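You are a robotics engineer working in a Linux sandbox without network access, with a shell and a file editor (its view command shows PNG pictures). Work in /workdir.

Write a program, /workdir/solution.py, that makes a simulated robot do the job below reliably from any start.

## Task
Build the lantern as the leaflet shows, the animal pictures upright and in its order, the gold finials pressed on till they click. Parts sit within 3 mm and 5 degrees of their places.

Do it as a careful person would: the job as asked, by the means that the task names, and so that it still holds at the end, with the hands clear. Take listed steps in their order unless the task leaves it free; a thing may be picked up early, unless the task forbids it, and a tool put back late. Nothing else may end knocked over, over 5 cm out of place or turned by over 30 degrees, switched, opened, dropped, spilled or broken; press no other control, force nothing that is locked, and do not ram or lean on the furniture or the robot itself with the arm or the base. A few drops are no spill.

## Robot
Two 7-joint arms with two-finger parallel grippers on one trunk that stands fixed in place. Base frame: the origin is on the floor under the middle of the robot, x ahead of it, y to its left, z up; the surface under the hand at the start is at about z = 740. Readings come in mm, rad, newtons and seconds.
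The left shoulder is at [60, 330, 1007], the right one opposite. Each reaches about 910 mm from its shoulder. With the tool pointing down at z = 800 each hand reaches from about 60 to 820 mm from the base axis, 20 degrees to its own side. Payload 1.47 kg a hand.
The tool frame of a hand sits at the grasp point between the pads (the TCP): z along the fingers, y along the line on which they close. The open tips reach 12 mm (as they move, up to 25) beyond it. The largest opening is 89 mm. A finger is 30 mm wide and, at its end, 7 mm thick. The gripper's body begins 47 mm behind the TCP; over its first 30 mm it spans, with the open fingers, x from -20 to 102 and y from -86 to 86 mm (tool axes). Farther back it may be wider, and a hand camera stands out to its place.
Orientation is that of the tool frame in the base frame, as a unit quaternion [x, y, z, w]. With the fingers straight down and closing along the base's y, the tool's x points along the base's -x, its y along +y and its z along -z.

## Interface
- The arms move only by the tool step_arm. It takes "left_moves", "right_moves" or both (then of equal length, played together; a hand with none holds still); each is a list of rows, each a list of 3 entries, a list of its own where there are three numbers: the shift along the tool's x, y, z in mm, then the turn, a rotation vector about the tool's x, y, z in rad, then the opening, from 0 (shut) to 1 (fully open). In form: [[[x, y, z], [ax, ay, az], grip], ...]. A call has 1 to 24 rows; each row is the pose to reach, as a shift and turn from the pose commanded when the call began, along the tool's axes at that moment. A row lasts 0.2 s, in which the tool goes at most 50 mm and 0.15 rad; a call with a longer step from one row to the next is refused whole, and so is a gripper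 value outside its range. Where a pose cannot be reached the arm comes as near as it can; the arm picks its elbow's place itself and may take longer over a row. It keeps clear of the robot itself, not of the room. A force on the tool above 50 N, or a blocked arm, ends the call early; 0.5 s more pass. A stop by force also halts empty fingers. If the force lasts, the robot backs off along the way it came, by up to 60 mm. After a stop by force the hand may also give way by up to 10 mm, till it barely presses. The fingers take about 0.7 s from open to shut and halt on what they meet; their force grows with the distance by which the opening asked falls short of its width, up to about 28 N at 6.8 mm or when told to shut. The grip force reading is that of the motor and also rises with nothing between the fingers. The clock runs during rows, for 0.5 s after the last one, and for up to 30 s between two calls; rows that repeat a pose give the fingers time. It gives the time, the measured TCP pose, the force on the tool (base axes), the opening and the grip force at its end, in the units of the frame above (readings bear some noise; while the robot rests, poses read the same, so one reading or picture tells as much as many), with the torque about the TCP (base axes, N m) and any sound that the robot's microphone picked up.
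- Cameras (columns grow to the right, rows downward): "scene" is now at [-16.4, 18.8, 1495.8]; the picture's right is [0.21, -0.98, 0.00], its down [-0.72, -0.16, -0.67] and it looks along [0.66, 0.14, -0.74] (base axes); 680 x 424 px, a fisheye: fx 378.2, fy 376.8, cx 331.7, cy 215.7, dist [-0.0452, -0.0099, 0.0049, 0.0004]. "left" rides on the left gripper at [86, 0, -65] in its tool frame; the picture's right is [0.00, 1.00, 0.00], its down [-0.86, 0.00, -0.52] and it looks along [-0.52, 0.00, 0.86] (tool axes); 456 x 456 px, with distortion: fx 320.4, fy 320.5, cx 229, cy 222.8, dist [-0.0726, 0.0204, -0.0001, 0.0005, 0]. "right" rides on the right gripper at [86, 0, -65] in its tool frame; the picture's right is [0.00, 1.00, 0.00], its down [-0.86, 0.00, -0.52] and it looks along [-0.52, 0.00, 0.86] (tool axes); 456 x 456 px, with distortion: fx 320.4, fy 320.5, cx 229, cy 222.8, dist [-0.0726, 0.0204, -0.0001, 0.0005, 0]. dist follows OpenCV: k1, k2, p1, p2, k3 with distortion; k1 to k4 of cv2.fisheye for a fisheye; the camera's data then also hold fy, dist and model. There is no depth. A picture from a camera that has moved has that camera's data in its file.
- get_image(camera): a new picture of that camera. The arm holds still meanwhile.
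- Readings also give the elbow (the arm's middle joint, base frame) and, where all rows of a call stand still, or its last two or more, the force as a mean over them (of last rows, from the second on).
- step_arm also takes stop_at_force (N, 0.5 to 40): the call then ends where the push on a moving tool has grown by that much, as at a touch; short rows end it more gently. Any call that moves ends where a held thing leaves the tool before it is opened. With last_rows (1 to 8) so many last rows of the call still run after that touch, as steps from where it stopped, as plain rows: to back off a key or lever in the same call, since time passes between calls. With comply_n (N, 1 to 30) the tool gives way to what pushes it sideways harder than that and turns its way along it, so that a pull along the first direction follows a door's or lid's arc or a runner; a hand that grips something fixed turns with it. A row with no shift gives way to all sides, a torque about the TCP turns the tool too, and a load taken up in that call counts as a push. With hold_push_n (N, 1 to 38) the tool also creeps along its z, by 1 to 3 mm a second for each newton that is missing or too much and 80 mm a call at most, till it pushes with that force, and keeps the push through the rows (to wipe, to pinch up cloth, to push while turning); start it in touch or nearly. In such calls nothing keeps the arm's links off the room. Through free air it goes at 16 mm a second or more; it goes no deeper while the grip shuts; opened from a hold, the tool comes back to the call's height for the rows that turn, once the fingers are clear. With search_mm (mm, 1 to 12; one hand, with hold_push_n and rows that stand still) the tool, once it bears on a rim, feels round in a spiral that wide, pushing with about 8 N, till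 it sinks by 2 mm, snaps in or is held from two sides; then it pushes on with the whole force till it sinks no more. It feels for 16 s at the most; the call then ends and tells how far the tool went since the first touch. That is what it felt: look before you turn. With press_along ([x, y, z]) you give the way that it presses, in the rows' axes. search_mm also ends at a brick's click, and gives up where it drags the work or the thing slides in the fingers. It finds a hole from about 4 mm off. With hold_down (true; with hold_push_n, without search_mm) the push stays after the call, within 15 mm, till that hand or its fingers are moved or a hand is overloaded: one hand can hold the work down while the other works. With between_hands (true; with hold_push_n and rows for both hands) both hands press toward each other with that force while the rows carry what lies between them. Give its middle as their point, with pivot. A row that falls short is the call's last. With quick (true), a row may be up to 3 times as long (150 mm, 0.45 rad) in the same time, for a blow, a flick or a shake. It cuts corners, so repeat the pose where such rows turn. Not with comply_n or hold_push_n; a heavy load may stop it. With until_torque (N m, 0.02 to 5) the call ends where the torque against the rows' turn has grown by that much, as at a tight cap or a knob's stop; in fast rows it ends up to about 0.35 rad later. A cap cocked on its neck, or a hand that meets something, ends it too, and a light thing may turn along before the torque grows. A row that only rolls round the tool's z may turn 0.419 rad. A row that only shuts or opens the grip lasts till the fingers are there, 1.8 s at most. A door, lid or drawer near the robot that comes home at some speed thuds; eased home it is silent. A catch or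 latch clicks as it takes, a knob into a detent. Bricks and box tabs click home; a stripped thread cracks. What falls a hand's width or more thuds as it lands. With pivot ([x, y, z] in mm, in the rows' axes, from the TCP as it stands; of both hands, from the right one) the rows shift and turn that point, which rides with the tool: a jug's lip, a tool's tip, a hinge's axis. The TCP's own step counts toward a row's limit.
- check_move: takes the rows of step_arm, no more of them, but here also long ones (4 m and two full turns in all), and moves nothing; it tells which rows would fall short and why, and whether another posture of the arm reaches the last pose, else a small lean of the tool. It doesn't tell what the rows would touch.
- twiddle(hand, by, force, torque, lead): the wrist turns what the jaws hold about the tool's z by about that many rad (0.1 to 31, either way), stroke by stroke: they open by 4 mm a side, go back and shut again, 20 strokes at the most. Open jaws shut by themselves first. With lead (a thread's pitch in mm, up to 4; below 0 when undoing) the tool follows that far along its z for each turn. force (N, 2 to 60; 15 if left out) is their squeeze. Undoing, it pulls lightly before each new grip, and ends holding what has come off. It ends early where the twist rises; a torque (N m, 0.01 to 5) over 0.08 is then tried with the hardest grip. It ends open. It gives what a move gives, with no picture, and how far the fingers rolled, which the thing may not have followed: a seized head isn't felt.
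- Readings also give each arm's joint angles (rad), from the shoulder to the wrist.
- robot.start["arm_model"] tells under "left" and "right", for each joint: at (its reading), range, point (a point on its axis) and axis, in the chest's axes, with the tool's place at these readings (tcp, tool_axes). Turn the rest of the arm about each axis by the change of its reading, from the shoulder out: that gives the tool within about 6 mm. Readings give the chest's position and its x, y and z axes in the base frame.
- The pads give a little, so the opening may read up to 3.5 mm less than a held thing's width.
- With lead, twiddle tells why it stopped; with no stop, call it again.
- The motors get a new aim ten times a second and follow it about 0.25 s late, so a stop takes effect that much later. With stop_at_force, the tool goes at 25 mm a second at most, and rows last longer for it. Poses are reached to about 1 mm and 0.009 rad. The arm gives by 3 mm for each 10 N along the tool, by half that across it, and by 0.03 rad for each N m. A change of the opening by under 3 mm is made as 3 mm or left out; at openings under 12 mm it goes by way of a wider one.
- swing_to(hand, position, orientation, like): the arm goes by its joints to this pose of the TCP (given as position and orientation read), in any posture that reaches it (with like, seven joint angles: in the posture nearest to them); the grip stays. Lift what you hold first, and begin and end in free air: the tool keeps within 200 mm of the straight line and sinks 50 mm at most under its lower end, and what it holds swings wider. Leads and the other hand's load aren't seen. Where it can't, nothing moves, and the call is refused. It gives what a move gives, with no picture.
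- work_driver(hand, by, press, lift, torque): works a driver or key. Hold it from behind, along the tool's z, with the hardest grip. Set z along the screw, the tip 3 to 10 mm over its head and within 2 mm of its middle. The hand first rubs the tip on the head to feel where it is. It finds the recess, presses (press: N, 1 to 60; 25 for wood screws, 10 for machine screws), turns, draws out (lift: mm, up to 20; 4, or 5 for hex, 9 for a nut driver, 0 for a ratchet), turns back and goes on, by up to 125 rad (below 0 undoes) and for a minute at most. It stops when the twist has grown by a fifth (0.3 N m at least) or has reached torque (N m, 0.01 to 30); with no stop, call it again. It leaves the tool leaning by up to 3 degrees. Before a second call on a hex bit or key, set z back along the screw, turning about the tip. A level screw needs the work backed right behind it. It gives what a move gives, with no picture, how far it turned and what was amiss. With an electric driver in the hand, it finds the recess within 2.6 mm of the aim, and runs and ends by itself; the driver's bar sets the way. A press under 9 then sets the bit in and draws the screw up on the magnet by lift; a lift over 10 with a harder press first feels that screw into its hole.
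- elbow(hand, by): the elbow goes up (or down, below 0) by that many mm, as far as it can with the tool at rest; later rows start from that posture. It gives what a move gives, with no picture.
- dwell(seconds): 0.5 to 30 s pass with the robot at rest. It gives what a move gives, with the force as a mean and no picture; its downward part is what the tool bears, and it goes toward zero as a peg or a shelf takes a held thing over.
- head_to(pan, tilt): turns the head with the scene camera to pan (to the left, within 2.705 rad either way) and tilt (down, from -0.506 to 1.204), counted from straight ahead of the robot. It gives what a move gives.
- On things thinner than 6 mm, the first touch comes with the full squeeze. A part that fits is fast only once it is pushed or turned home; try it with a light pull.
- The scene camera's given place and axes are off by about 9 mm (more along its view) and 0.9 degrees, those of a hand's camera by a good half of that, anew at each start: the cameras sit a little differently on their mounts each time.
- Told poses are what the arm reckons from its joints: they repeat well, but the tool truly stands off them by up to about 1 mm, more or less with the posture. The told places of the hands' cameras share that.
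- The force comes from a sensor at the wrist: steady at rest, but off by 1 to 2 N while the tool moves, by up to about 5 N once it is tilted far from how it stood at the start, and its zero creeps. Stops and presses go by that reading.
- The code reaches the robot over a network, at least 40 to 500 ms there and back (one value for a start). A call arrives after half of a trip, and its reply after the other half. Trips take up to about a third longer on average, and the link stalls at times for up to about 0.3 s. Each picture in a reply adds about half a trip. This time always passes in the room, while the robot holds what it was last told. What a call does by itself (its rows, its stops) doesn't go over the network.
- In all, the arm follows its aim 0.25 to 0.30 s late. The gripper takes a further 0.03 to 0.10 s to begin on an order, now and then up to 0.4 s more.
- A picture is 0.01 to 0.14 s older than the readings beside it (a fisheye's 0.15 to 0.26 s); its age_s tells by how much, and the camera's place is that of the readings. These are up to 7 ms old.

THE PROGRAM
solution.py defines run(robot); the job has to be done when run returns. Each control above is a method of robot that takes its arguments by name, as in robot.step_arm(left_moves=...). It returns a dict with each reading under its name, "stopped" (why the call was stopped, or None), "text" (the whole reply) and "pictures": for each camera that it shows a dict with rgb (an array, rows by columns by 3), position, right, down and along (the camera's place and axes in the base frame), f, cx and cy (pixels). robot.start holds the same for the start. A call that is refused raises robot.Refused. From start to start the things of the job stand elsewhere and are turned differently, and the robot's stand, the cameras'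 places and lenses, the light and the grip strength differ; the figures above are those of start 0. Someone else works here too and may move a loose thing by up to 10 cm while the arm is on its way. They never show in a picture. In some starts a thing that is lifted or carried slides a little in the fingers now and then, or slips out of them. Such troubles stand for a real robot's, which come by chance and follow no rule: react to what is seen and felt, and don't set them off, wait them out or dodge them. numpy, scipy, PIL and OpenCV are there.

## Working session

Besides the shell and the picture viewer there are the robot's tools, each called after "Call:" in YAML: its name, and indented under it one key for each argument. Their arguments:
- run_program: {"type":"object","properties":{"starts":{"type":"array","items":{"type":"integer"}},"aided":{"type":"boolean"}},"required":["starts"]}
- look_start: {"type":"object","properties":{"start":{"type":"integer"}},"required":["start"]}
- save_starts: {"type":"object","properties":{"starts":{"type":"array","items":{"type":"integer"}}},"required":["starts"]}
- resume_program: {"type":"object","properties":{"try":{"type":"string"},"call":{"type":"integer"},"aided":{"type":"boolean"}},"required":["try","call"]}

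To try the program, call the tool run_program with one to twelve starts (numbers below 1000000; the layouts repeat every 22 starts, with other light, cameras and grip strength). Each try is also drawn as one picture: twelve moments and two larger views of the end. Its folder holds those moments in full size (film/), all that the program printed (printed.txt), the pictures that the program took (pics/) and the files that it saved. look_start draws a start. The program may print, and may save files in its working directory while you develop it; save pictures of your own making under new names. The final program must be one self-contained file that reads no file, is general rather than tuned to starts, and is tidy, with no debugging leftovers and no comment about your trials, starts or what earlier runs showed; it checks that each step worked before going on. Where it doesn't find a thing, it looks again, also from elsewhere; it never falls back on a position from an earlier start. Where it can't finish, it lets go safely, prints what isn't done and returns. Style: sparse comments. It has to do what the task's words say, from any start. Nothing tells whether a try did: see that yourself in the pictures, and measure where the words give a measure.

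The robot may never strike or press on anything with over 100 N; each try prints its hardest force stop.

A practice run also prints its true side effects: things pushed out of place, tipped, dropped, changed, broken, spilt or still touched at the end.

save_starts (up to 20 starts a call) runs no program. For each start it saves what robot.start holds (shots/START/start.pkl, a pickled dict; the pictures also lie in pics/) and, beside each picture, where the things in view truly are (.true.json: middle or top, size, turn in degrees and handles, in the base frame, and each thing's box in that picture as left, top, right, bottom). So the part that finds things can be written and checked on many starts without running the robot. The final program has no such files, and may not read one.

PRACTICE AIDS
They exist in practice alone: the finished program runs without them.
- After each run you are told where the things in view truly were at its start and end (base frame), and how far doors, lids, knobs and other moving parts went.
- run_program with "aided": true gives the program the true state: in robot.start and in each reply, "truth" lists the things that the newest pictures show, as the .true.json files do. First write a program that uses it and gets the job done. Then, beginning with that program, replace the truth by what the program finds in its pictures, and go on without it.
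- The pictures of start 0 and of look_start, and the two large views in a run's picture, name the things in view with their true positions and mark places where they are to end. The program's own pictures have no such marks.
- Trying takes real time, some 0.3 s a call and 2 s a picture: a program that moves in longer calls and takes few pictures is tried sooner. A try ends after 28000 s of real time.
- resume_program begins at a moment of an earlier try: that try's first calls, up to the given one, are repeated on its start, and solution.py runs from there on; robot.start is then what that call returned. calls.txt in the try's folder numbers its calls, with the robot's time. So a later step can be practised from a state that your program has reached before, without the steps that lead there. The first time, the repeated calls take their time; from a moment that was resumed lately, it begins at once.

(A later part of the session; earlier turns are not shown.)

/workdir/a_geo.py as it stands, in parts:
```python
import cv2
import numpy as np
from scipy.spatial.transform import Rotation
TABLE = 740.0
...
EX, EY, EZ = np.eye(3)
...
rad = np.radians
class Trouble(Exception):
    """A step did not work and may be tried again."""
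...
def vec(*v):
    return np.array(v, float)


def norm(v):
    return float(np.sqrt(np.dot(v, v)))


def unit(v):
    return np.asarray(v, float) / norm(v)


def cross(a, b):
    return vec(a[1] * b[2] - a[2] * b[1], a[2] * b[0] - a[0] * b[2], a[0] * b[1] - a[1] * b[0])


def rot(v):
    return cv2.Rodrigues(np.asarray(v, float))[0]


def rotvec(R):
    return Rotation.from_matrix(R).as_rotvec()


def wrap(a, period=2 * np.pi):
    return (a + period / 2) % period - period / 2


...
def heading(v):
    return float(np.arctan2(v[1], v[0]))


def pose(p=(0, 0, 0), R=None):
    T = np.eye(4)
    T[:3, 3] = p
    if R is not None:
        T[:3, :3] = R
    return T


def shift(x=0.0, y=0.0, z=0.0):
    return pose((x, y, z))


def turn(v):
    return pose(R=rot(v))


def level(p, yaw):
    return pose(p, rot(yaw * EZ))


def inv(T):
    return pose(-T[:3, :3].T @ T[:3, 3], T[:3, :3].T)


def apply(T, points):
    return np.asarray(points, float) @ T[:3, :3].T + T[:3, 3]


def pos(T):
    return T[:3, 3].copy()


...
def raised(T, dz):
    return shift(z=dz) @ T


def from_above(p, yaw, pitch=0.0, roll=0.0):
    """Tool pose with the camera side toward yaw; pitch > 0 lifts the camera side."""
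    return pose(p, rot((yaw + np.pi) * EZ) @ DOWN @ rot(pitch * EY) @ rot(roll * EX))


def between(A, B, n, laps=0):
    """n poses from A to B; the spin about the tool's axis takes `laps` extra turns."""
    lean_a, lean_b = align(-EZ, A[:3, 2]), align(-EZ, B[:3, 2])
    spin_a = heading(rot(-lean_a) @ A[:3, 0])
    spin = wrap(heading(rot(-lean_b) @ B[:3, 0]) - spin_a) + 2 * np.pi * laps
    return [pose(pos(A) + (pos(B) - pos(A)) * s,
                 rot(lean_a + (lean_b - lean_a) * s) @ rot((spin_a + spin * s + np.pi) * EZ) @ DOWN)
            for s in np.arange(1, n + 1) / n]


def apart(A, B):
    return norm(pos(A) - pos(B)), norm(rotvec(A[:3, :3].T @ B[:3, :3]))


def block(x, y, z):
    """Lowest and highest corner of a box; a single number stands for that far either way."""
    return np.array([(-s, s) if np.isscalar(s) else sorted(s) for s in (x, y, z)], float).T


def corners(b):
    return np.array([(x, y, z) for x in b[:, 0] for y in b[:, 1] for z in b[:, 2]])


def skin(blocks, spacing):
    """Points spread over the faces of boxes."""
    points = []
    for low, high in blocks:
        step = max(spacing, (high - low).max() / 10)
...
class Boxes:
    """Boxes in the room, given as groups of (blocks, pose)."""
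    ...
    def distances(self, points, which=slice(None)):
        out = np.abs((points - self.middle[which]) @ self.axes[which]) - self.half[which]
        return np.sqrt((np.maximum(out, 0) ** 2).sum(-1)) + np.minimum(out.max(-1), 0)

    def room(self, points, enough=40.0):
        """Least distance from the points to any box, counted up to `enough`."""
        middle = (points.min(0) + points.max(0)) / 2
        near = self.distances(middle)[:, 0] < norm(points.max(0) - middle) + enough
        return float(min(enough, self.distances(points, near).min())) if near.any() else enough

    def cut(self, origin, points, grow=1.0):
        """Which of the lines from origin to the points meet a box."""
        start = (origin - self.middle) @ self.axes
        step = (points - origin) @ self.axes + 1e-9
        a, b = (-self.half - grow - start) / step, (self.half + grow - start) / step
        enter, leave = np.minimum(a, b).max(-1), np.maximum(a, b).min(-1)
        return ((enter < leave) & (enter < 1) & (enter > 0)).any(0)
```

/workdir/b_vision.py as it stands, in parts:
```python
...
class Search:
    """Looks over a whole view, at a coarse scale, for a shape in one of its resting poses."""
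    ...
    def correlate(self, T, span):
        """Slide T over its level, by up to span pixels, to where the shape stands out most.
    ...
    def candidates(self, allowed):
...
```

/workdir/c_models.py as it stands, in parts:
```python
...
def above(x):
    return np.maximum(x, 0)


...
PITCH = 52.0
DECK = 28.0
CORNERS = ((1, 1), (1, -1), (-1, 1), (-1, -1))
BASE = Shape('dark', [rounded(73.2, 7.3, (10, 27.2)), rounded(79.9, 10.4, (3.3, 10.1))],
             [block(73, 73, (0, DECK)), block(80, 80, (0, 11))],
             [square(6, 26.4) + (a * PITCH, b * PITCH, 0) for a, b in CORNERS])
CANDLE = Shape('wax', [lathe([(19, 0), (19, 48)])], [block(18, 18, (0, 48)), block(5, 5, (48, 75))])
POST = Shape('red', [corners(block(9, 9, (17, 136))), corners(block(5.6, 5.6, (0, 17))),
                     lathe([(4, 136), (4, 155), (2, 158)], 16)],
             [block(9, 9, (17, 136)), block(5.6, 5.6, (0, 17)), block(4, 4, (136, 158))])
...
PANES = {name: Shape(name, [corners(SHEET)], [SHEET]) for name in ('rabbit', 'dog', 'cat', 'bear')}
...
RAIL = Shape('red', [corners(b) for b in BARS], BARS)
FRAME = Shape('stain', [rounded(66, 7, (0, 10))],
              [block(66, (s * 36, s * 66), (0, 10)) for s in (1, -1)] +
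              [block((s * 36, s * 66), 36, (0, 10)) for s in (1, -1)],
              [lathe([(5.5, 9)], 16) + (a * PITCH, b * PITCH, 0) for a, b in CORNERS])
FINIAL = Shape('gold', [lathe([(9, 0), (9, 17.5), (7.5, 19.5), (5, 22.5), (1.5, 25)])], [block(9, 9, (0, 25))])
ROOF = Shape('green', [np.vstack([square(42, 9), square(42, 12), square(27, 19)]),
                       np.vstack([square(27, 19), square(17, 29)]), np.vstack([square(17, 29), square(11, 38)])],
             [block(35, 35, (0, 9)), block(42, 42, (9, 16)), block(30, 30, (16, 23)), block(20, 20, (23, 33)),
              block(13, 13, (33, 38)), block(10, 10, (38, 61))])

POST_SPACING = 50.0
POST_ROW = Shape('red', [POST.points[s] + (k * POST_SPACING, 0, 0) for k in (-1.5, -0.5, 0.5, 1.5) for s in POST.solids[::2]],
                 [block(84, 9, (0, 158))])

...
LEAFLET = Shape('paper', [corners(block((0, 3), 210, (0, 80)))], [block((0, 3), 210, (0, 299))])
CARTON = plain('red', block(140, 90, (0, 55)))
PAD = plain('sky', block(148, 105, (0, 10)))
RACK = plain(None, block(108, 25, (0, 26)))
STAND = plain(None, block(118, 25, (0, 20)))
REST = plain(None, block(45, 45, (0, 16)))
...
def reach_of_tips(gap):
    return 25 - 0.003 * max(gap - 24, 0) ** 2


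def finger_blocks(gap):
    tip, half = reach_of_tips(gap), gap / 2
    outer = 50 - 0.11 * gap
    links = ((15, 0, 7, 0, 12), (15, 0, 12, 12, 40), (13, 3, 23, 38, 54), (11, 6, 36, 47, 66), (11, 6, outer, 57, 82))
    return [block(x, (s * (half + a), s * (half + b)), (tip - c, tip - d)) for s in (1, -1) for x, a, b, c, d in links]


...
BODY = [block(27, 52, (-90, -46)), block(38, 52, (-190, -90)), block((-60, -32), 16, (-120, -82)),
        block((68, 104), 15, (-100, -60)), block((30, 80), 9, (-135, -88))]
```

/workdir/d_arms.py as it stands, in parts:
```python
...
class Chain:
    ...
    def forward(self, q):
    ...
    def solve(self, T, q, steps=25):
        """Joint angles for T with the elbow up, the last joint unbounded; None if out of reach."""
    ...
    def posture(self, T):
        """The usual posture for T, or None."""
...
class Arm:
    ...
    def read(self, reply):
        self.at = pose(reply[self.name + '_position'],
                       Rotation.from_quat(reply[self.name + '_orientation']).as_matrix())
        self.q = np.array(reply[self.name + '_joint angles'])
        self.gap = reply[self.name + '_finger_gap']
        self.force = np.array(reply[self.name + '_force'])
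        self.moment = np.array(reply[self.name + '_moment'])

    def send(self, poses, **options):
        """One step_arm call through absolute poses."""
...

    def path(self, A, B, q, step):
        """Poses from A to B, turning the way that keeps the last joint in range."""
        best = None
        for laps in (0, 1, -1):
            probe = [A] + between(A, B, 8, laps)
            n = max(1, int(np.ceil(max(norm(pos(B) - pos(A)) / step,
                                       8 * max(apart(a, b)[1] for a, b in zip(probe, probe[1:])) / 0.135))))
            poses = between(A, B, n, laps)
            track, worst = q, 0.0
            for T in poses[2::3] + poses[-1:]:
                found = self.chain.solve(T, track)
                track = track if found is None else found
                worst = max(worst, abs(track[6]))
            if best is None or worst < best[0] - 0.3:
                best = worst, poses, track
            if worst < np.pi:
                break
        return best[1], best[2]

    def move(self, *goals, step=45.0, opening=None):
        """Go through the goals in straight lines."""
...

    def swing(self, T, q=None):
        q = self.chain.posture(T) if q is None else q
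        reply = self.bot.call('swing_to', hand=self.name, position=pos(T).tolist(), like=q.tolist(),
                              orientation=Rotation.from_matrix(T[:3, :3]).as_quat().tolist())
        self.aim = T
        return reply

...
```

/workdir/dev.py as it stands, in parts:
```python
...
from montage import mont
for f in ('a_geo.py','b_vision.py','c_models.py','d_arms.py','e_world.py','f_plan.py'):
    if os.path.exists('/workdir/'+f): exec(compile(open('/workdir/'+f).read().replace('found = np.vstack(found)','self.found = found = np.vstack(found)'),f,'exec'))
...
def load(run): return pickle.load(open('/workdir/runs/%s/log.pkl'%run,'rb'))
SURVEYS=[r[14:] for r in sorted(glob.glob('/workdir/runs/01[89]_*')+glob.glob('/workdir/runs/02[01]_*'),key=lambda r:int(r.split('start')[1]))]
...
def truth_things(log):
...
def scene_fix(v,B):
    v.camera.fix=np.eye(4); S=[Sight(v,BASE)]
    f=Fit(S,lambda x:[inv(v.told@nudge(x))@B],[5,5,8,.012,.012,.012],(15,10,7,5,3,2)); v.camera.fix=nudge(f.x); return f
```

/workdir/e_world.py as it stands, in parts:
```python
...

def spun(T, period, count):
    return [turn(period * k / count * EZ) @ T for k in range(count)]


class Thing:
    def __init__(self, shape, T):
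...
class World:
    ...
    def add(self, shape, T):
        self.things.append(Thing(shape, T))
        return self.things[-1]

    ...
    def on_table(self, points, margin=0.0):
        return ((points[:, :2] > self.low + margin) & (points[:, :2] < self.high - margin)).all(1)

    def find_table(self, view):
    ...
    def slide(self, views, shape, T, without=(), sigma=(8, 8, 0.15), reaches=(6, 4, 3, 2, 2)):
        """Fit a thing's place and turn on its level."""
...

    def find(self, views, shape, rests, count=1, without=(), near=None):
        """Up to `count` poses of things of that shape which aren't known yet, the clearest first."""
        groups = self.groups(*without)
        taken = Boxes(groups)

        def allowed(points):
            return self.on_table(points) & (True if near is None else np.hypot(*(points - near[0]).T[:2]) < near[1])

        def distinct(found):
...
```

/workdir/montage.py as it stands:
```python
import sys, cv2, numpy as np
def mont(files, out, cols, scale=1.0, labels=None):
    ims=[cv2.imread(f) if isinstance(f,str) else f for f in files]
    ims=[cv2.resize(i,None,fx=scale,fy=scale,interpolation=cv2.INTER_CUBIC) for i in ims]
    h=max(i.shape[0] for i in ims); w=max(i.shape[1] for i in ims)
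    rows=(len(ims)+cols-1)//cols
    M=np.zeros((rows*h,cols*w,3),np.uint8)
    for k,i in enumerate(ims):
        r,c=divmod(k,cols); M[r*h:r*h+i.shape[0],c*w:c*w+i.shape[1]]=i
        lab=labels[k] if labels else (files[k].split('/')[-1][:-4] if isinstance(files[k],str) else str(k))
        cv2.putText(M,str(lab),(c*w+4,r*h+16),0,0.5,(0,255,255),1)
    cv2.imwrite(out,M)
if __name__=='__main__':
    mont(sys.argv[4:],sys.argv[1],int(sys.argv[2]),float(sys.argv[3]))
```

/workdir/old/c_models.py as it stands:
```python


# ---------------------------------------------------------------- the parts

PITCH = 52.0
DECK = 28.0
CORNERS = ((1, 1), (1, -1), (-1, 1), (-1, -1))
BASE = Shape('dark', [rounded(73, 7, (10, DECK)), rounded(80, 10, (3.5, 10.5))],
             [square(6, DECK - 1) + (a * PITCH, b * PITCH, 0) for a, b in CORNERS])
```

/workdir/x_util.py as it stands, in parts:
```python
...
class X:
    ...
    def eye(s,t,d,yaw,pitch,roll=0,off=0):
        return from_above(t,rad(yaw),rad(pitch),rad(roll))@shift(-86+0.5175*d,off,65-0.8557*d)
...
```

```bash
cd /workdir
cat t_fing2.py; cat e7.py; sed -n 1,30p e6.py
```

```text
from dev import *
mode=sys.argv[1]
cal=pickle.load(open('cal.pkl','rb'))
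def pads(p,gap=88.8):
    px,pz,pr,mx,mz,mr,y0,y1,y2=p
    def plate(x,z,r,ys):
        t=np.linspace(0,np.pi/2,5)
        arc=np.c_[x-r+r*np.cos(t),z-r+r*np.sin(t)]
        ring=np.vstack([arc,arc*(-1,1),[(x,z-30),(-x,z-30)]])
        return np.vstack([np.c_[ring[:,0],np.full(len(ring),y),ring[:,1]] for y in ys])
    h=gap/2
    S=[plate(px,pz,pr,(h+y0,h+y1)),plate(mx,mz,mr,(h+y1,h+y2))]
    return Shape('dark',S+[s*(1,-1,1) for s in S],[])
def base(p):
    return Shape('dark',[rounded(p[0],p[1],(10,p[2])),rounded(p[3],p[4],(p[5],p[6]))],[],[square(p[7],p[8])+(a*52,b*52,0) for a,b in CORNERS])
p0=vec(14.05,12.18,3.2,15.2,13.2,3.8,0.1,1.95,7, 73,7,28,80,10,3.5,10.5,6,27); ps=vec(*[1.5]*6,.3,1,1,*[2]*9)
P=[]
for r in SURVEYS:
    log=load(r); cams={n:Camera() for n in ('scene','left','right')}
    V=[mkview(e,cams) for e in log]
    for v,e in zip(V,log):
        p=e['pic']
        if mode=='told': v.told=pose(p['position'],rot(rotvec(np.column_stack([p['right'],p['down'],p['along']]))))
    for name in ('left','right'):
        cam=cams[name]
        VV=[v for v,e in zip(V,log) if e['hand']==name and e['tag'] in('base','top')]
        B=cal[r]['B'].copy(); B[:3,:3]=np.eye(3); B[2,3]=740
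        P.append([r,name,cam,VV,B,None])
p=p0.copy(); n0=len(p)
for it in range(5):
    H=np.eye(n0); g=(p-p0)/ps; rows=[]
    for item in P:
        r,name,cam,VV,B,x=item
        FS=[]
        for v in VV[-3:]:
            s=Sight(v,pads(p[:9])); s.screens=Boxes([([block(30,90,(-40,-12)),block(30,(52.5,90),(-40,1)),block(30,(-52.5,-90),(-40,1))],v.told@inv(MOUNT))]); FS.append(s)
        BS=[Sight(v,base(p[9:])) for v in VV]; S=FS+BS
        sig=vec(5,5,8,.008,.008,.008,2,2,.6,.003,*[0.35]*3*len(BS))
        def poses(x):
            C=nudge(x[:6]); Bx=level(pos(B)+x[6:9],x[9])
            return [inv(MOUNT@C)]*len(FS)+[inv(shift(*x[10+3*i:13+3*i])@s.view.told@C)@Bx for i,s in enumerate(BS)]
        if x is None:
            f=Fit(FS,lambda x:[inv(MOUNT@nudge(x))]*3,sig[:6],(30,20,12,8,5,3)); x0=np.r_[f.x,np.zeros(len(sig)-6)]
            x=x0+Fit(S,lambda y:poses(x0+y),sig,(8,5,3,2)).x
        for s,M in zip(S,poses(x)): s.measure(M,2)
        def err(x,q):
            if q is not None:
                a,b=pads(q[:9]),base(q[9:])
                for s in FS: repoint(s,a)
                for s in BS: repoint(s,b)
            return np.concatenate([s.errors(M) for s,M in zip(S,poses(x))])
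        Jg=np.column_stack([err(x,p+0.01*ps*d) for d in np.eye(n0)]); e=err(x,p); Jg=(Jg-e[:,None])/0.01
        Jl=np.column_stack([(err(x+0.01*sig*d,None)-e)/0.01 for d in np.eye(len(x))])
        w=np.concatenate([s.weight for s in S])/(1+(e/0.7)**2)**2*2
        A=np.linalg.inv(Jl.T@(Jl*w[:,None])+np.eye(len(x))); C=Jl.T@(Jg*w[:,None]); b=Jl.T@(w*e)+x/sig
        H+=Jg.T@(Jg*w[:,None])-C.T@A@C; g+=Jg.T@(w*e)-C.T@A@b; rows.append((A,C,b,sig,e)); item[5]=x
    dp=-np.linalg.solve(H,g); p=p+dp*ps
    for item,(A,C,b,sig,e) in zip(P,rows): item[5]=item[5]-A@(b+C@dp)*sig
    X=np.array([i[5][:10] for i in P])
    print(it,p,np.median(np.abs(np.concatenate([r[4] for r in rows]))),'view rms',np.sqrt(np.mean(np.concatenate([i[5][10:] for i in P])**2)).round(3))
X[:,[3,4,5,9]]=np.degrees(X[:,[3,4,5,9]]); print(np.sqrt(np.diag(np.linalg.inv(H)))*ps)
for k in (0,1): print(X[k::2].mean(0),X[k::2].std(0))
nom=np.array([np.round(pos(i[4])[:2]/10)*10 for i in P]); d=np.array([pos(i[4])[:2]+i[5][6:8] for i in P])-nom
print('xy err',d[::2].mean(0),d[::2].std(0),d[1::2].mean(0),d[1::2].std(0))
if mode=='tool':
    for r,name,cam,VV,B,x in P:
        cal[r]['fix'][name]=nudge(x[:6])
        if name=='left': cal[r]['B']=level(pos(B)+x[6:9],x[9])
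    pickle.dump(cal,open('cal2.pkl','wb'))
def run(robot):
    x=X(robot); L,R,P=x.L,x.R,x.P
    things=robot.start['truth']; things=things['things'] if isinstance(things,dict) else things
    L.move(raised(L.aim,1060-L.aim[2,3]))
    R.move(raised(R.aim,1060-R.aim[2,3]))
    R.swing(from_above((420,-300,1060),rad(0)))
    def near(r,t,p):
        c=[u for u in x.truth(r,t['name'])]
        return min(c,key=lambda u:norm(np.array(u['centre'])-p)) if c else None
    def cam():
        x.bot.call('dwell',seconds=0.5); return x.bot.call('get_image',camera='left')
    for t in things+things:
        n=t['name']; c=np.array(t['centre'])
        spec={'grooved post':(54,90,15,32),'rabbit pane':(48,0,0,24),'dog pane':(48,0,0,24),'fret rail':(20,0,0,30),'electric candle':(22,0,0,60),'lantern roof':(38,0,0,45)}.get(n)
        if spec is None or np.hypot(c[0]-60,c[1]-330)>670: continue
        if n=='fret rail' and c[0]>560 or c[1]<-60: continue
        def G_(t):
            yaw=rad(t['yaw']+spec[1]) if n!='electric candle' else 0
            if not spec[2]: yaw=wrap(yaw-heading(c-vec(60,330,0)),np.pi)+heading(c-vec(60,330,0))
            return from_above(np.array(t['centre'])+(0,0,spec[0]),yaw,rad(spec[2]))
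        G=G_(t); hi=raised(G,1000-G[2,3]+(80 if 'post' in n else 0))
        if L.chain.posture(hi) is None: continue
        try:
            L.grip(spec[3]); L.swing(hi); u=near(cam(),t,c)
            if u is None or norm(np.array(u['centre'])-c)>3: P('EVENT moved before',n,c,u); t['centre']=u['centre'] if u else t['centre']; continue
            L.move(raised(G,50)); u=near(cam(),t,c)
            if u is None or norm(np.array(u['centre'])-c)>3: P('EVENT moved in approach',n,c,u); L.move(hi); continue
            G=G_(u); L.move(G); L.grip(0); u0=near(cam(),t,c); rel=apply(inv(L.at),u0['centre']); gap=L.gap
            P('CARRY',n)
            def chk(tag):
                r=cam(); u=near(r,t,apply(L.at,rel))
                d=None if u is None else apply(inv(L.at),u['centre'])-rel
                if d is None or norm(d)>2.2 or abs(L.gap-gap)>1.5:
                    P('EVENT',tag,n,'d',d,'gap',gap,L.gap,u); x.shot('left',tag); x.shot('scene',tag)
                    if d is None or norm(d)>15 or abs(L.gap-gap)>1.5: raise Lost(tag)
                    rel[:]=rel+d
            L.move(raised(G,40),step=10); chk('lift'); L.move(hi); chk('up')
            L.swing(from_above((400,150,1080),rad(0),rad(spec[2]))); chk('swing'); L.swing(hi); chk('back')
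            Gd=shift(*(np.array(u0['centre'])-apply(G,rel)))@G; L.move(raised(Gd,30)); chk('down'); x.down(L,31,5); L.grip(spec[3]); L.grip(spec[3]); L.move(hi)
        except (Trouble,robot.Refused) as e:
            P('TROUBLE',e); x.bot.call('dwell',seconds=2); r=x.shot('scene','after'); P('AFTER',[(u['centre'],u['yaw'],u['tilt']) for u in x.truth(r,n)]); r=x.shot('left','after'); P('AFTER',[(u['centre'],u['yaw'],u['tilt']) for u in x.truth(r,n)]); return
def run(robot):
    x=X(robot); L,R,P=x.L,x.R,x.P
    L.opening=89; R.opening=89
    B=vec(540.2,200,740)
    al=rad(60)
    # finial frame: z = axis, x = up while lying
    zt=vec(-np.cos(al),0,-np.sin(al)); xt=vec(np.sin(al),0,-np.cos(al))
    g=pose(vec(-7.5,0,10)+15*xt-25*zt,np.column_stack([xt,cross(zt,xt),zt]))
    L.swing(from_above((396,673,1000),rad(-90)))
    x.pick(L,from_above((351,100,767),rad(132)),36,'finial')
    x.put(L,from_above((380,30,767),rad(105)),36,'finial',up=15,hi=1000,over=1)
    a=vec(np.cos(rad(105)),np.sin(rad(105)),0)
    F=pose(vec(380,30,749)-12.5*a,np.column_stack([EZ,cross(a,EZ),a]))
    G=F@g; P(G,L.chain.posture(G),L.chain.posture(raised(G,250)))
    L.swing(from_above((380,100,1000),rad(-75)))
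    L.grip(36); L.swing(raised(G,250)); L.move(raised(G,50)); x.shot('left','pre'); P(L.q)
    x.down(L,50,5); x.shot('left','at'); L.grip(0); L.move(raised(G,30),step=10); x.shot('left','held'); L.move(raised(G,280))
    G=level(B+(-52,52,157),rad(90))@g
    L.swing(raised(G,100)); L.move(raised(G,20)); x.settle(L,raised(G,20)); x.shot('left','above')
    x.down(L,22,5,2); P('>>>',L.at[2,3]-G[2,3]); x.shot('left','in')
    L.grip(28); L.grip(28); x.shot('left','open'); L.move(raised(L.aim,50),step=10); x.shot('left','done')
    L.grip(0)
    T=from_above(B+(-52,52,157+25+25+15),rad(90)); L.move(T); x.shot('left','prepress')
    x.down(L,20,4,2); P('>>> touch',L.at[2,3]-25-897)
    r=L.send([L.aim]*5,hold_push_n=36); P(r['text'][-400:]); P('>>> pressed',L.at[2,3]-25-897)
    L.move(raised(L.aim,40)); r=x.shot('left','pressed'); P(x.truth(r,'finial'))
    L.swing(from_above((396,673,1000),rad(4)))
    x.pick(L,from_above((396,673,808),rad(4)),45,'roof')
    x.put(L,from_above(B+(0,0,157-8+68),0),40,'roof',up=30,lead=(0,0,68),hi=1020,over=6)
    r=x.shot('left','end'); P(x.truth(r,'roof'))
```

```bash
cd /workdir && cat > /tmp/a.py <<'E'
import sys; sys.path.insert(0,'/workdir')
from dev import *
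ims=[];lab=[]
for r in ('010','011','012','013','014','015'):
    try: log=load(r+'_start0')
    except Exception as e: print(r,e); continue
    print(r,[e['tag'] for e in log])
    for e in log:
        if e['tag'] in('frame pre','frame held','frame above','frame in','rail above','rail in') and e['hand']!='scene':
            if lab.count(e['tag'])<1: ims.append((255*(np.array(e['pic']['rgb'])[::-1,::-1,::-1]/255)**0.7).astype(np.uint8)); lab.append(e['tag'])
        if r=='015' and e['tag'] in('pre','held','above','in','done','prepress'): ims.append((255*(np.array(e['pic']['rgb'])[::-1,::-1,::-1]/255)**0.7).astype(np.uint8)); lab.append(e['tag'])
mont(ims,'/tmp/m.png',4,1,lab)
E
python3 /tmp/a.py
```

```text
010 ['side', 'back89', 'back45', 'back30', 'back15', 'back0', 'front', 'prepost', 'prepost2', 'gripped', 'lifted', 'post_mid', 'post_bottom', 'post_top', 'pre', 'in', 'open', 'top', 'top', 'top', 'top', 'top']
011 ['candle pre', 'candle held', 'candle above', 'candle in', 'candle done', 'post pre', 'post held', 'post above', 'post in', 'post done', 'post pre', 'post held', 'post above', 'post in', 'post done', 'post pre', 'post held', 'post above', 'post in', 'post done', 'post pre', 'post held', 'post above', 'post in', 'post done', 'rabbit pre', 'rabbit held', 'paneA', 'paneB', 'rabbit above', 'rabbit in', 'rabbit done', 'dog pre', 'dog held', 'dog above', 'dog in', 'dog done']
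012 ['cat pre', 'cat held', 'hand far', 'hand near', 'hand at', 'both', 'passed', 'cat above', 'cat in', 'cat done', 'bear pre', 'bear held', 'hand far', 'hand near', 'hand at', 'both', 'passed', 'bear above', 'bear in', 'bear done', 'rail pre', 'rail held', 'rail above', 'rail in', 'rail done', 'rail pre', 'rail held', 'rail above', 'rail in', 'rail done', 'railR pre', 'railR held', 'railR above', 'railR in', 'railR done', 'rail pre', 'rail held', 'rail above', 'rail in', 'rail done', 'railR pre', 'railR held', 'railR above', 'railR in', 'railR done', 'rail pre', 'rail held', 'rail above', 'rail in', 'rail done', 'frame pre', 'frame held', 'frame above', 'frame in', 'frame done', 'finial pre']
013 ['railR pre', 'railR held', 'railR above', 'railR in', 'railR done', 'rail pre', 'rail held', 'rail above', 'rail in', 'rail done', 'frame pre', 'frame held', 'frame above', 'frame in', 'frame done', 'finial pre', 'finial held', 'finial above', 'finial in', 'finial done', 'lying', 'lying', 'lying side', 'lying end', 'top', 'top', 'roof', 'roof']
014 [Errno 2] No such file or directory: '/workdir/runs/014_start0/log.pkl'
015 ['finial pre', 'finial held', 'finial above', 'finial in', 'finial done', 'pre', 'at', 'held', 'above', 'in', 'open', 'done', 'prepress']
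```

View /tmp/m.png

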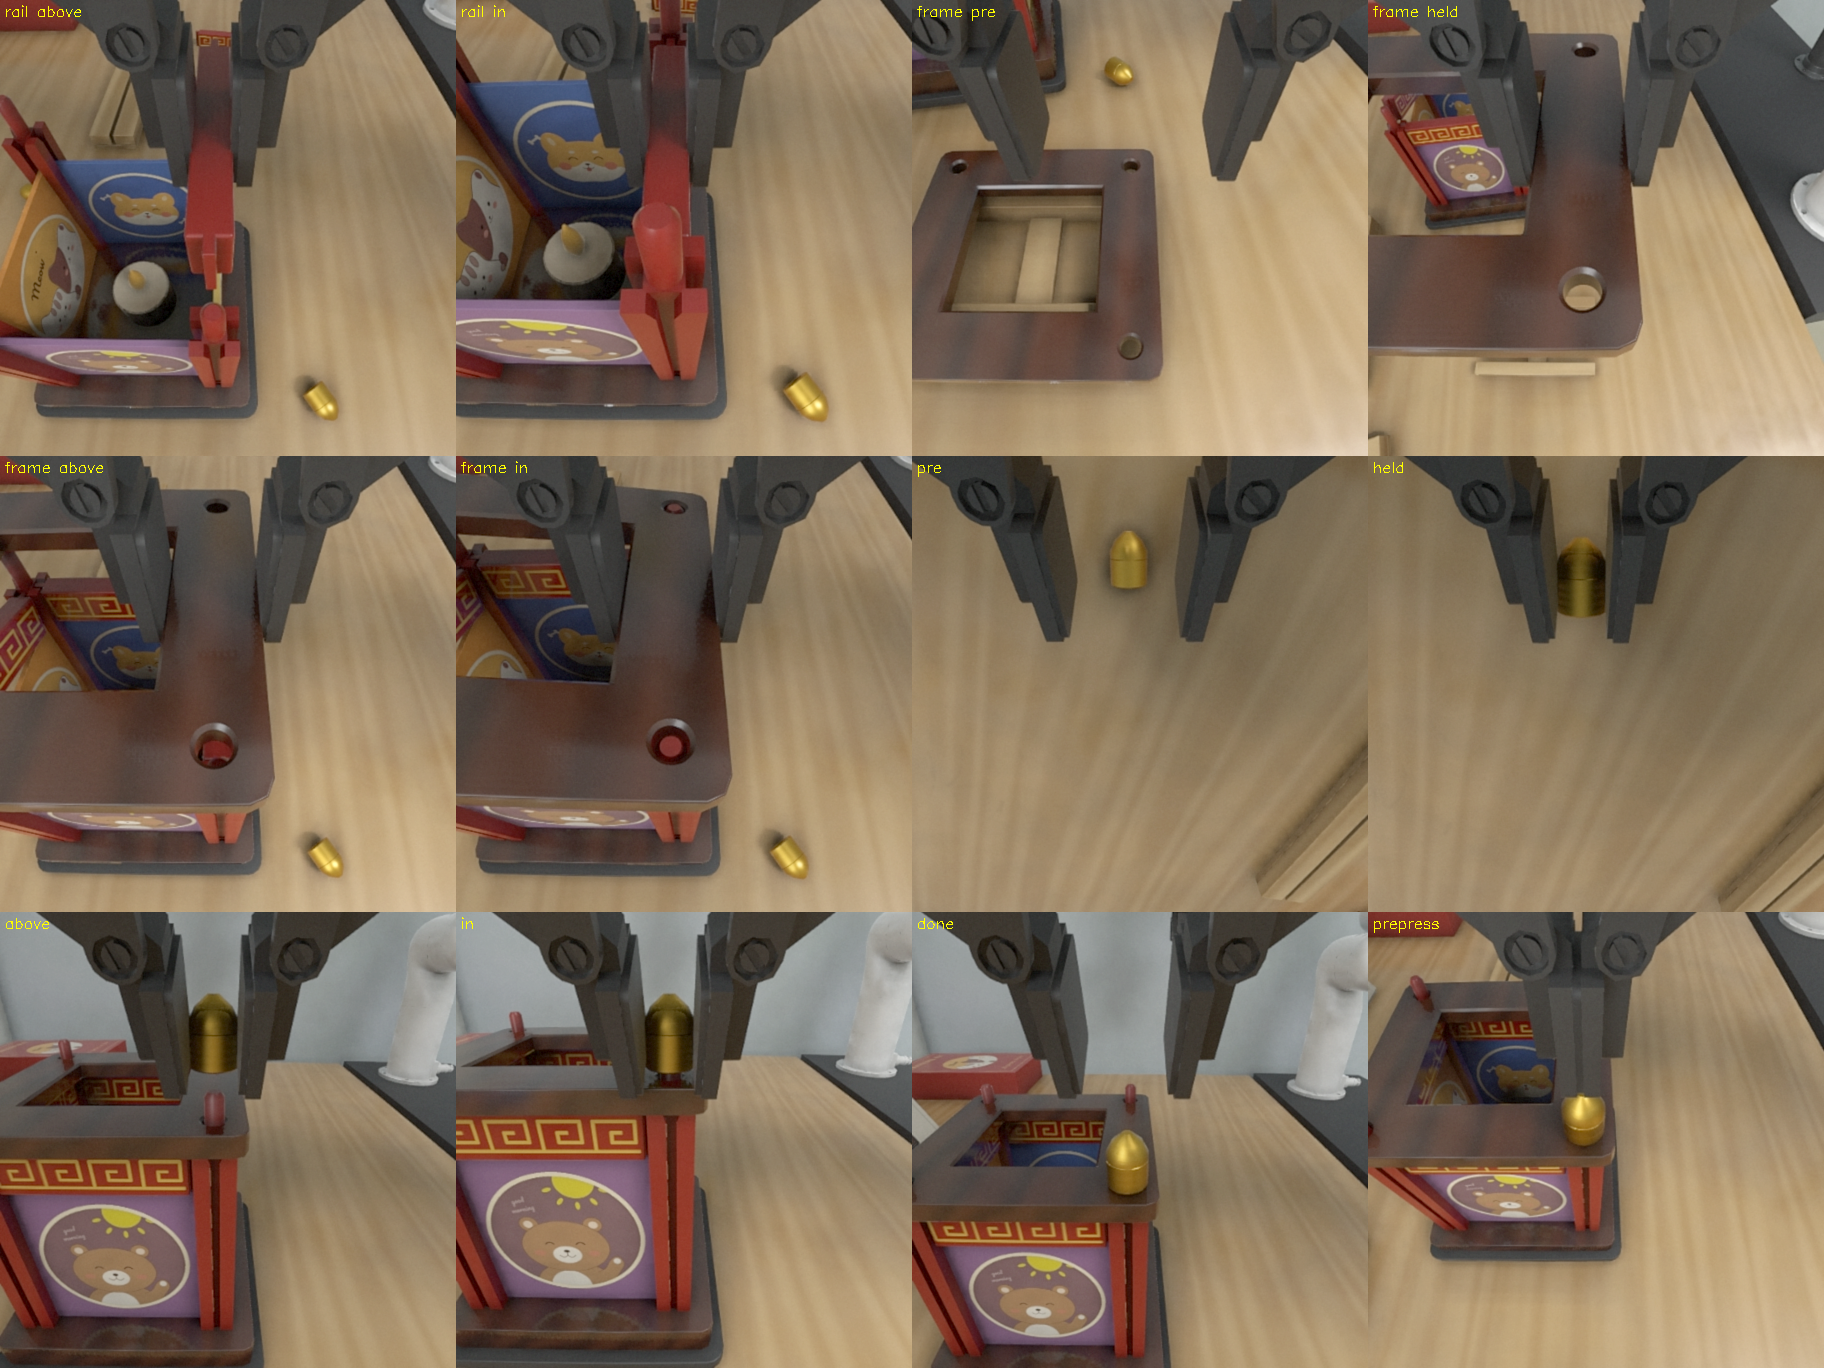

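```bash
cd /workdir && python3 - <<'E'
s=open('a_geo.py').read()
old=s[s.index("def between(A, B, n, laps=0):"):s.index("def block(")]
new='''def apart(A, B):
    return norm(pos(A) - pos(B)), norm(rotvec(A[:3, :3].T @ B[:3, :3]))


def between(A, B, step):
    """Poses on the straight way from A to B, at most `step` mm apart."""
    distance, bend = apart(A, B)
    n = max(1, int(np.ceil(max(distance / step, bend / 0.12))))
    axis = rotvec(A[:3, :3].T @ B[:3, :3])
    return [pose(pos(A) + (pos(B) - pos(A)) * s, A[:3, :3] @ rot(axis * s)) for s in np.arange(1, n + 1) / n]


def spun(T, period, count):
    return [turn(period * k / count * EZ) @ T for k in range(count)]


'''
s=s.replace(old,new)
old=s[s.index("    def room(self, points"):s.index("    def cut(")]
new='''    def gaps(self, points, radii=0.0, enough=40.0):
        """For each box its distance from the balls around the points, counted up to `enough`."""
        middle = (points.min(0) + points.max(0)) / 2
        near = self.distances(middle)[:, 0] < norm(points.max(0) - middle) + np.max(radii) + enough
        return np.r_[np.minimum((self.distances(points, near) - radii).min(1), enough), enough]

'''
s=s.replace(old,new)
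s=s.replace("import cv2\n","from functools import lru_cache\n\nimport cv2\n")
open('a_geo.py','w').write(s)
s=open('e_world.py').read()
s=s.replace('''def spun(T, period, count):
    return [turn(period * k / count * EZ) @ T for k in range(count)]


''','')
old=s[s.index("    def find(self"):]
new='''    def find(self, views, shape, rests, count=1, without=(), near=None, leads=None):
        """(score, pose) for up to `count` things of that shape which aren't known yet, the clearest first."""
        groups = self.groups(*without)
        taken = Boxes(groups)

        def allowed(points):
            return self.on_table(points) & (near is None or np.hypot(*(points - near[0]).T[:2]) < near[1])

        def distinct(found):
            kept = []
            for score, T in sorted(found, key=lambda f: -f[0]):
                if all(norm(apply(T, shape.middle) - apply(other, shape.middle)) > 20 for _, other in kept):
                    kept.append((score, T))
            return kept

        searches = [Search(view, shape, rests, groups) for view in views]
        hints = []
        for search in searches[:leads]:
            for _, T in distinct(search.candidates(allowed))[:count + 5]:
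                contrast, share = np.array([s.correlate(T, 3)[:2] for s in searches]).T
                hints.append((contrast @ share / (share.sum() + 0.1), T))
        rated = []
        for contrast, T in distinct(hints)[:count + 4]:
            fit, T = self.slide(views, shape, T, without)
            if contrast > 0.1 and taken.gaps(apply(T, [shape.middle])).min() > 6:
                rated.append((contrast * fit.score, T))
        return [found for found in distinct(rated)[:count] if found[0] > 0.05]

    def survey(self, views):
        """Add what stands around the base, the large things first so that they explain their pictures."""
        def place(shape, rests, count=1, leads=None):
            return [self.add(shape, T) for _, T in self.find(views, shape, rests, count, leads=leads)]

        place(LEAFLET, [level((0, 0, TABLE), rad(a)) @ turn(rad(31) * EY) for a in range(-15, 16, 5)], leads=1)
        for shape in (CARTON, PAD):
            place(shape, spun(shift(z=TABLE), np.pi, 12), leads=1)
        for _, T in self.find(views, POST_ROW, spun(POST_KIND.rests[0], np.pi, 24), leads=1):
            self.add(RACK, shift(z=TABLE - T[2, 3]) @ T)
            for k in (-1.5, -0.5, 0.5, 1.5):
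                self.add(POST, T @ shift(k * POST_SPACING))
        panes = [pane for name in ('dog', 'bear', 'cat', 'rabbit') for pane in place(PANES[name], KINDS[name].rests)]
        for a, b in combinations(panes, 2):
            if abs(norm(a.middle - b.middle) - PANE_SPACING) < 15:
                self.add(STAND, level(np.r_[(a.middle + b.middle)[:2] / 2, TABLE], heading(a.middle - b.middle)))
        for frame in place(FRAME, KINDS['frame'].rests):
            self.add(REST, shift(z=TABLE - frame.T[2, 3]) @ frame.T)
        for name, count in (('roof', 1), ('candle', 1), ('rail', 4), ('finial', 4)):
            place(KINDS[name].shape, KINDS[name].rests, count)
'''
s=s.replace(old,new).replace("POST_KIND","KINDS['post']")
open('e_world.py','w').write(s)
s=open('a_geo.py').read()
s=s.replace("from functools import lru_cache\n","from functools import lru_cache\nfrom itertools import combinations, product\n")
open('a_geo.py','w').write(s)
s=open('c_models.py').read()
s=s.replace("POST_SPACING = 50.0\n","POST_SPACING = 50.0\nPANE_SPACING = 120.0\n")
s=s.replace('''
MOUNT = ''','''

def pinch(low, pitch, x=0.0, y=0.0):
    """Tool pose over a standing part, with the fingertips down to the height `low` at (x, y)."""
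    height = low + 13 * abs(np.sin(rad(pitch))) + 10 * np.cos(rad(pitch))
    return from_above((x, y, height), 0, rad(pitch)) @ shift(z=-15)


def pinches(low, pitches, cost=0.0, x=0.0, y=0.0):
    return [(cost + abs(p) / 12 + (p < 0), pinch(low, p, x, y)) for p in pitches]


def across(radius, at):
    """Grips from above on a round part that lies with its x axis up."""
    return [(0.0, pose((3 - radius, 0, at), rot(np.pi / 2 * EY)) @ turn(a * EZ) @ from_above((0, 0, 25), 0))
            for a in (0, np.pi)]


def slant(radius, at):
    """A grip that suits a round part both lying with its x axis up and standing."""
    return from_above((1.5 - radius, 0, at), 0, rad(-30)) @ shift(15, 0, -25)


class Kind:
    """A sort of part. Its places are poses on the base; it meets its neighbours `entry` mm above them."""

    def __init__(self, shape, places, sides, rests, grips, width, opening, entry):
        self.shape, self.places, self.rests = shape, places, rests
        self.turns = spun(np.eye(4), 2 * np.pi, sides)
        self.grips = sorted(grips, key=lambda g: g[0])
        self.width, self.opening, self.entry = width, opening, entry
        self.release = min(opening, width + 11)


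def standing(z, period, count):
    return spun(shift(z=TABLE + z), period, count)


def lying(radius):
    return spun(shift(z=TABLE + radius) @ turn(-np.pi / 2 * EY), 2 * np.pi, 12)


def on_corners(z):
    return [shift(a * PITCH, b * PITCH, z) for a, b in CORNERS]


def on_sides(z):
    """Front, right, back and left."""
    return spun(level((-PITCH, 0, z), np.pi / 2), 2 * np.pi, 4)


PANE_GRIPS = (pinches(60, (0, 15, -15)) + pinches(66, (15, 25), 1, 12) + pinches(68, (25, 35), 1.5, 22) +
              pinches(68, (-15, -25), 1.5, -15) + pinches(70, (-35,), 2, -24))
KINDS = {
    'candle': Kind(CANDLE, [shift(z=10)], 12, standing(0, 1, 1), pinches(24, (0, 15, -15, 30)), 38, 62, 18),
    'post': Kind(POST, on_corners(11), 4, standing(9, np.pi / 2, 3),
                 pinches(97, (0, 15, -15, 25)) + pinches(110, (15, -15, 25, -25), 1.5), 18, 32, 17),
    **{name: Kind(PANES[name], [place], 2, standing(6, np.pi, 12), PANE_GRIPS, 3, 28, 141)
       for name, place in zip(('rabbit', 'dog', 'cat', 'bear'), on_sides(DECK))},
    'rail': Kind(RAIL, on_sides(124), 2, standing(0, np.pi, 12), pinches(3.5, (0, 15, -15, 25, -25, 35)), 12, 32, 45),
    'frame': Kind(FRAME, [shift(z=147)], 4, standing(16, np.pi / 2, 6),
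                  pinches(1, (0,), y=51) + pinches(1, (0,), y=-51), 30, 52, 22),
    'finial': Kind(FINIAL, on_corners(157), 8, lying(9),
                   across(9, 10) + [(0.0, slant(9, 11)), (1.5, slant(9, 13.5))], 17.5, 36, 12),
    'roof': Kind(ROOF, [shift(z=148)], 4, standing(0, np.pi / 2, 6),
                 [(cost + a / 45, turn(rad(a) * EZ) @ g) for cost, g in pinches(40, (0, 15, -15)) for a in (0, 45)],
                 20, 44, 9),
}

MOUNT = ''')
s+='''

@lru_cache(None)
def hand_points(gap, spacing):
    """Points on the hand, and how much room each wants."""
    t = np.linspace(0, np.pi / 2, 4)
    arc = np.r_[np.c_[11.6 + 4 * np.cos(t), 4 * np.sin(t) - 4], [(0, 0), (6, 0), (15.6, -8)]]
    tips = np.array([(a * x, b * (gap / 2 + y), reach_of_tips(gap) + z)
                     for x, z in arc for y in (0, 3.5, 7) for a, b in CORNERS])
    rest = skin([b for b in finger_blocks(gap) if b[1, 2] < reach_of_tips(gap)] + BODY, spacing)
    return np.vstack([tips, rest]), np.r_[np.zeros(len(tips)), np.full(len(rest), 2.0)]
'''
open('c_models.py','w').write(s)
s=open('d_arms.py').read()
old=s[s.index("    def path(self"):s.index("    def swing(")]
new='''    def move(self, goal, step=40.0):
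        poses = between(self.aim, goal, step)
        while poses:
            batch, poses = poses[:24], poses[24:]
            reply = self.send(batch)
            miss = apart(self.at, batch[-1])
            if reply['stopped'] or miss[0] > 4 or miss[1] > 0.04:
                raise Trouble('%s arm did not get there: %s' % (
                    self.name, reply['stopped'] or '%.0f mm short' % miss[0]))

'''
s=s.replace(old,new)
s=s.replace('''        if q is not None:
            q[6] = wrap(q[6])
        return q
''','''        if q is None or abs(wrap(q[6])) > self.high[6] - 0.12:
            return None
        return np.r_[q[:6], wrap(q[6])]
''')
open('d_arms.py','w').write(s)
E
cat > f_plan.py <<'E'


# ---------------------------------------------------------------- planning

HOVER = 75.0


class Carry:
    """One arm takes a part from one pose to another with one grip."""

    def __init__(self, cost, arm, grip, source, target):
        self.cost, self.arm, self.grip, self.source, self.target = cost, arm, grip, source, target


class Room:
    """What the arms have to keep clear of just now, and the ways that this leaves them."""

    def __init__(self, world, arms, *without):
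        wall = block((-500, 1500), (world.low[1] - 235, world.low[1] - 35), (0, 2500))
        self.world, self.arms = world, arms
        self.boxes = Boxes(world.groups(*without) + [([wall], np.eye(4))])
        self.known = {}

    def gaps(self, arm, q, points, radii, enough):
        """Distances of the points on the hand, and of the arm, from the things; and of all from the table."""
        T, joints, _ = arm.chain.forward(q)
        points = apply(T, points)
        limbs = np.array([joints[3], (joints[3] + joints[4]) / 2, joints[4], joints[6]])
        thick = vec(122, 90, 70, 55)
        return (np.r_[self.boxes.gaps(points, radii, enough), self.boxes.gaps(limbs, thick, enough)],
                min((points[:, 2] - radii).min(), (limbs[:, 2] - thick).min()) - TABLE)

    def stance(self, arm, T, gap, rise):
        """The cost of coming down to the tool pose T from `rise` above it."""
        points, radii = hand_points(gap, 6)
        if (apply(T, points)[:, 2] - radii).min() < TABLE + 0.7:
            return np.inf
        q, cost = arm.chain.posture(raised(T, rise)), 0.0
        for height in (rise, rise / 2, 15, 0):
            q = None if q is None else arm.chain.solve(raised(T, height), q)
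            if q is None or abs(q[6]) > arm.chain.high[6] - 0.1:
                return np.inf
            gaps = self.gaps(arm, q, points, radii, 12)[0]
            if gaps.min() < 0.3:
                return np.inf
            cost = max(cost, (above(10 - gaps) ** 2).sum() / 25 + 6 * above(0.85 - q[3]))
        return cost

    def best_turn(self, arm, kind, T, k, gap, rise):
        """Cost and pose of the best of the part's equal poses at T for its grip number k."""
        key = arm.name, T.tobytes(), k, gap, rise
        if key not in self.known:
            self.known[key] = min(((self.stance(arm, T @ S @ kind.grips[k][1], gap, rise), T @ S) for S in kind.turns),
                                  key=lambda option: option[0])
        return self.known[key]

    def carry(self, kind, source, target, rise, bound=np.inf):
        """The best direct carry that costs less than the bound, or None."""
        best = None
        for (k, (cost, grip)), arm in product(enumerate(kind.grips), self.arms):
            if cost < bound:
                put, there = self.best_turn(arm, kind, target, k, kind.release, rise)
                if cost + put < bound:
                    take, here = self.best_turn(arm, kind, source, k, kind.opening, HOVER)
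                    if cost + put + take < bound:
                        bound = cost + put + take
                        best = Carry(bound, arm, grip, here, there)
        return best

    def spots(self, kind, near):
        """Poses in which a part can be set down for a while, the nearest first."""
        if kind.shape in PANES.values():
            spots = [t.T @ shift(s * PANE_SPACING / 2, 0, 6) for t in self.world.things if t.shape is STAND for s in (1, -1)]
            return [T for T in spots if self.boxes.gaps(apply(T, [kind.shape.middle])).min() > 10]
        if kind.shape in (POST, FRAME):
            return []
        grid = np.array([(x, y, TABLE + 10) for x in np.arange(90, 400, 50) + self.world.low[0]
                         for y in np.arange(self.world.low[1] + 200, self.world.high[1] - 200, 50)])
        grid = grid[self.boxes.distances(grid).min(0) > norm(kind.shape.points.max(0)[:2]) + 45]
        grid = grid[np.argsort(np.hypot(*(grid - near).T[:2]))[:12]]
        return [shift(x, y) @ rest for x, y, _ in grid for rest in kind.rests]

    def relay(self, kind, source, target, rise, bound=np.inf):
        """The first of two carries by way of a spot, with the cost of both; or None."""
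        best = None
        for n, spot in enumerate(self.spots(kind, vec(400, 0, 0))):
            if best and n >= len(kind.rests) * (bound - 3):
                break
            second = self.carry(kind, spot, target, rise, bound)
            first = second and self.carry(kind, source, spot, HOVER, bound - second.cost)
            if first:
                best = first
                bound = best.cost = first.cost + second.cost
        return best

    def vantage(self, arm, point, distance, lean=0.0, side=0.0):
        """A tool pose from which the camera looks at the point, leaning from the plumb line toward `side`."""
        out = point - arm.chain.shoulder
        for back, spin in product((0, 12, 25, 40), (0, 40, -40, 90, -90, 130, -130)):
            R = rot(rad(lean) * cross(EZ, vec(np.cos(side), np.sin(side), 0)) + rad(back) * unit(cross(out, EZ)))
            camera = pose(point, R) @ from_above((0, 0, 0), heading(out) + rad(spin)) @ turn(np.pi / 2 * EZ)
            T = camera @ shift(z=-distance) @ inv(MOUNT)
            q = arm.chain.posture(T)
            if q is not None and self.gaps(arm, q, *hand_points(89, 20), 40)[0].min() > 20:
                return T
        return None

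    def lifted(self, arm, T, height):
        """T raised, and drawn in as far as the arm's reach needs."""
        inward = unit((arm.chain.shoulder - pos(T)) * (1, 1, 0))
        poses = (shift(*(pull * inward)) @ raised(T, height) for pull in (0, 0.3 * height, 0.6 * height))
        return next((T for T in poses if arm.chain.posture(T) is not None), None)

    def route(self, arm, goal, load):
        """A way to the goal: the pose to rise to, the postures to swing through and the pose to sink from."""
        points, radii = hand_points(round(arm.opening), 20)
        points, radii = np.vstack([points, load]), np.r_[radii, np.zeros(len(load))]

        def clearance(*postures):
            steps = [np.linspace(a, b, 2 + int(np.abs(a - b).max() / 0.05)) for a, b in zip(postures, postures[1:])]
            return min(min(gaps.min(), table) for gaps, table in
                       (self.gaps(arm, q, points, radii, 30) for q in np.vstack(steps)))

        last = arm.chain.posture(goal)
        if last is None:
            raise Trouble('out of reach for the %s arm' % arm.name)
        ends = min(clearance(arm.q, arm.q), clearance(last, last), 10) - 1
        hub = arm.chain.posture(from_above(arm.chain.shoulder + (370, -0.3 * arm.chain.shoulder[1], 130), 0))
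        best = -np.inf, None
        for by_hub, (up, down) in product((False, True), sorted(product((0, 60, 130, 200), repeat=2), key=sum)):
            A, B = self.lifted(arm, arm.aim, up) if up else arm.aim, self.lifted(arm, goal, down)
            first = None if A is None else arm.chain.solve(A, arm.q) if up else arm.q
            if first is None or B is None:
                continue
            postures = [first, arm.chain.posture(B)]
            if by_hub:
                postures.insert(1, np.r_[hub[:6], (first[6] + postures[1][6]) / 2])
            if min(clearance(arm.q, first), clearance(postures[-1], last)) >= ends:
                room = clearance(*postures)
                if room > best[0] + 1:
                    best = room, (A, postures, B)
                if room > 20:
                    break
        if best[0] < min(ends, 6):
            raise Trouble('no free way for the %s arm' % arm.name)
        return best[1]
E
cat > t_world.py <<'E'
from dev import *
import time
NAMES={id(k.shape):n for n,k in KINDS.items()}; NAMES.update({id(globals()[n]):n for n in('BASE','LEAFLET','CARTON','PAD','RACK','STAND','REST')})
SHAPES={n:(KINDS[n].shape if n in KINDS else globals()[n]) for n in NAMES.values()}
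def one(r):
    t=time.time(); log,V,B=survey(r); scene_fix(V[0],B); W=World(); W.find_table(V[0]); W.add(BASE,B)
    W.survey([V[i] for i in (0,1,2,3,4,10,11)])
    tr=truth_things(log); bad=[]
    for n,sh,T in tr:
        d=min([norm(apply(T,sh.middle)-x.middle) for x in W.things if x.shape is sh]+[999])
        if d>5: bad.append((n,round(d)))
    print(r,'%.0fs'%(time.time()-t),len(W.things),bad,flush=True)
    return W.low,W.high,[(NAMES[id(x.shape)],x.T) for x in W.things]
if __name__=='__main__':
    from multiprocessing import Pool
    cv2.setNumThreads(1)
    pickle.dump(Pool(2).map(one,SURVEYS,1),open('worlds.pkl','wb'))
E
export OMP_NUM_THREADS=1 OPENBLAS_NUM_THREADS=1; time timeout 570 python3 t_world.py
```

```text
018_start220 30s 27 [('post', 9), ('post', 5), ('post', 12)]
018_start221 30s 27 []
019_start223 28s 27 [('post', 15), ('post', 7), ('post', 7)]
019_start222 32s 27 [('post', 13), ('post', 8)]
020_start224 30s 27 [('post', 9), ('post', 6)]
020_start225 41s 26 [('post', 10), ('post', 7), ('post', 15)]
020_start226 35s 26 []
020_start227 38s 27 []
020_start228 39s 26 []
020_start229 36s 27 []
020_start230 28s 27 []
020_start231 29s 27 []
020_start232 33s 27 [('post', 7), ('post', 5)]
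021_start233 30s 27 [('post', 5), ('rail', 6), ('cat', 6), ('rail', 5), ('bear', 8)]
021_start234 40s 27 [('post', 10), ('post', 6), ('finial', 7)]
021_start235 33s 26 [('post', 14), ('post', 9)]
021_start237 38s 27 []
021_start236 46s 26 [('rabbit', 5)]
021_start238 36s 27 [('post', 11), ('post', 7), ('rabbit', 5)]
021_start239 34s 27 [('rabbit', 6)]
021_start240 45s 27 []
021_start241 47s 27 [('post', 8)]
real	6m30.999s
user	12m22.014s
sys	0m25.936s
```

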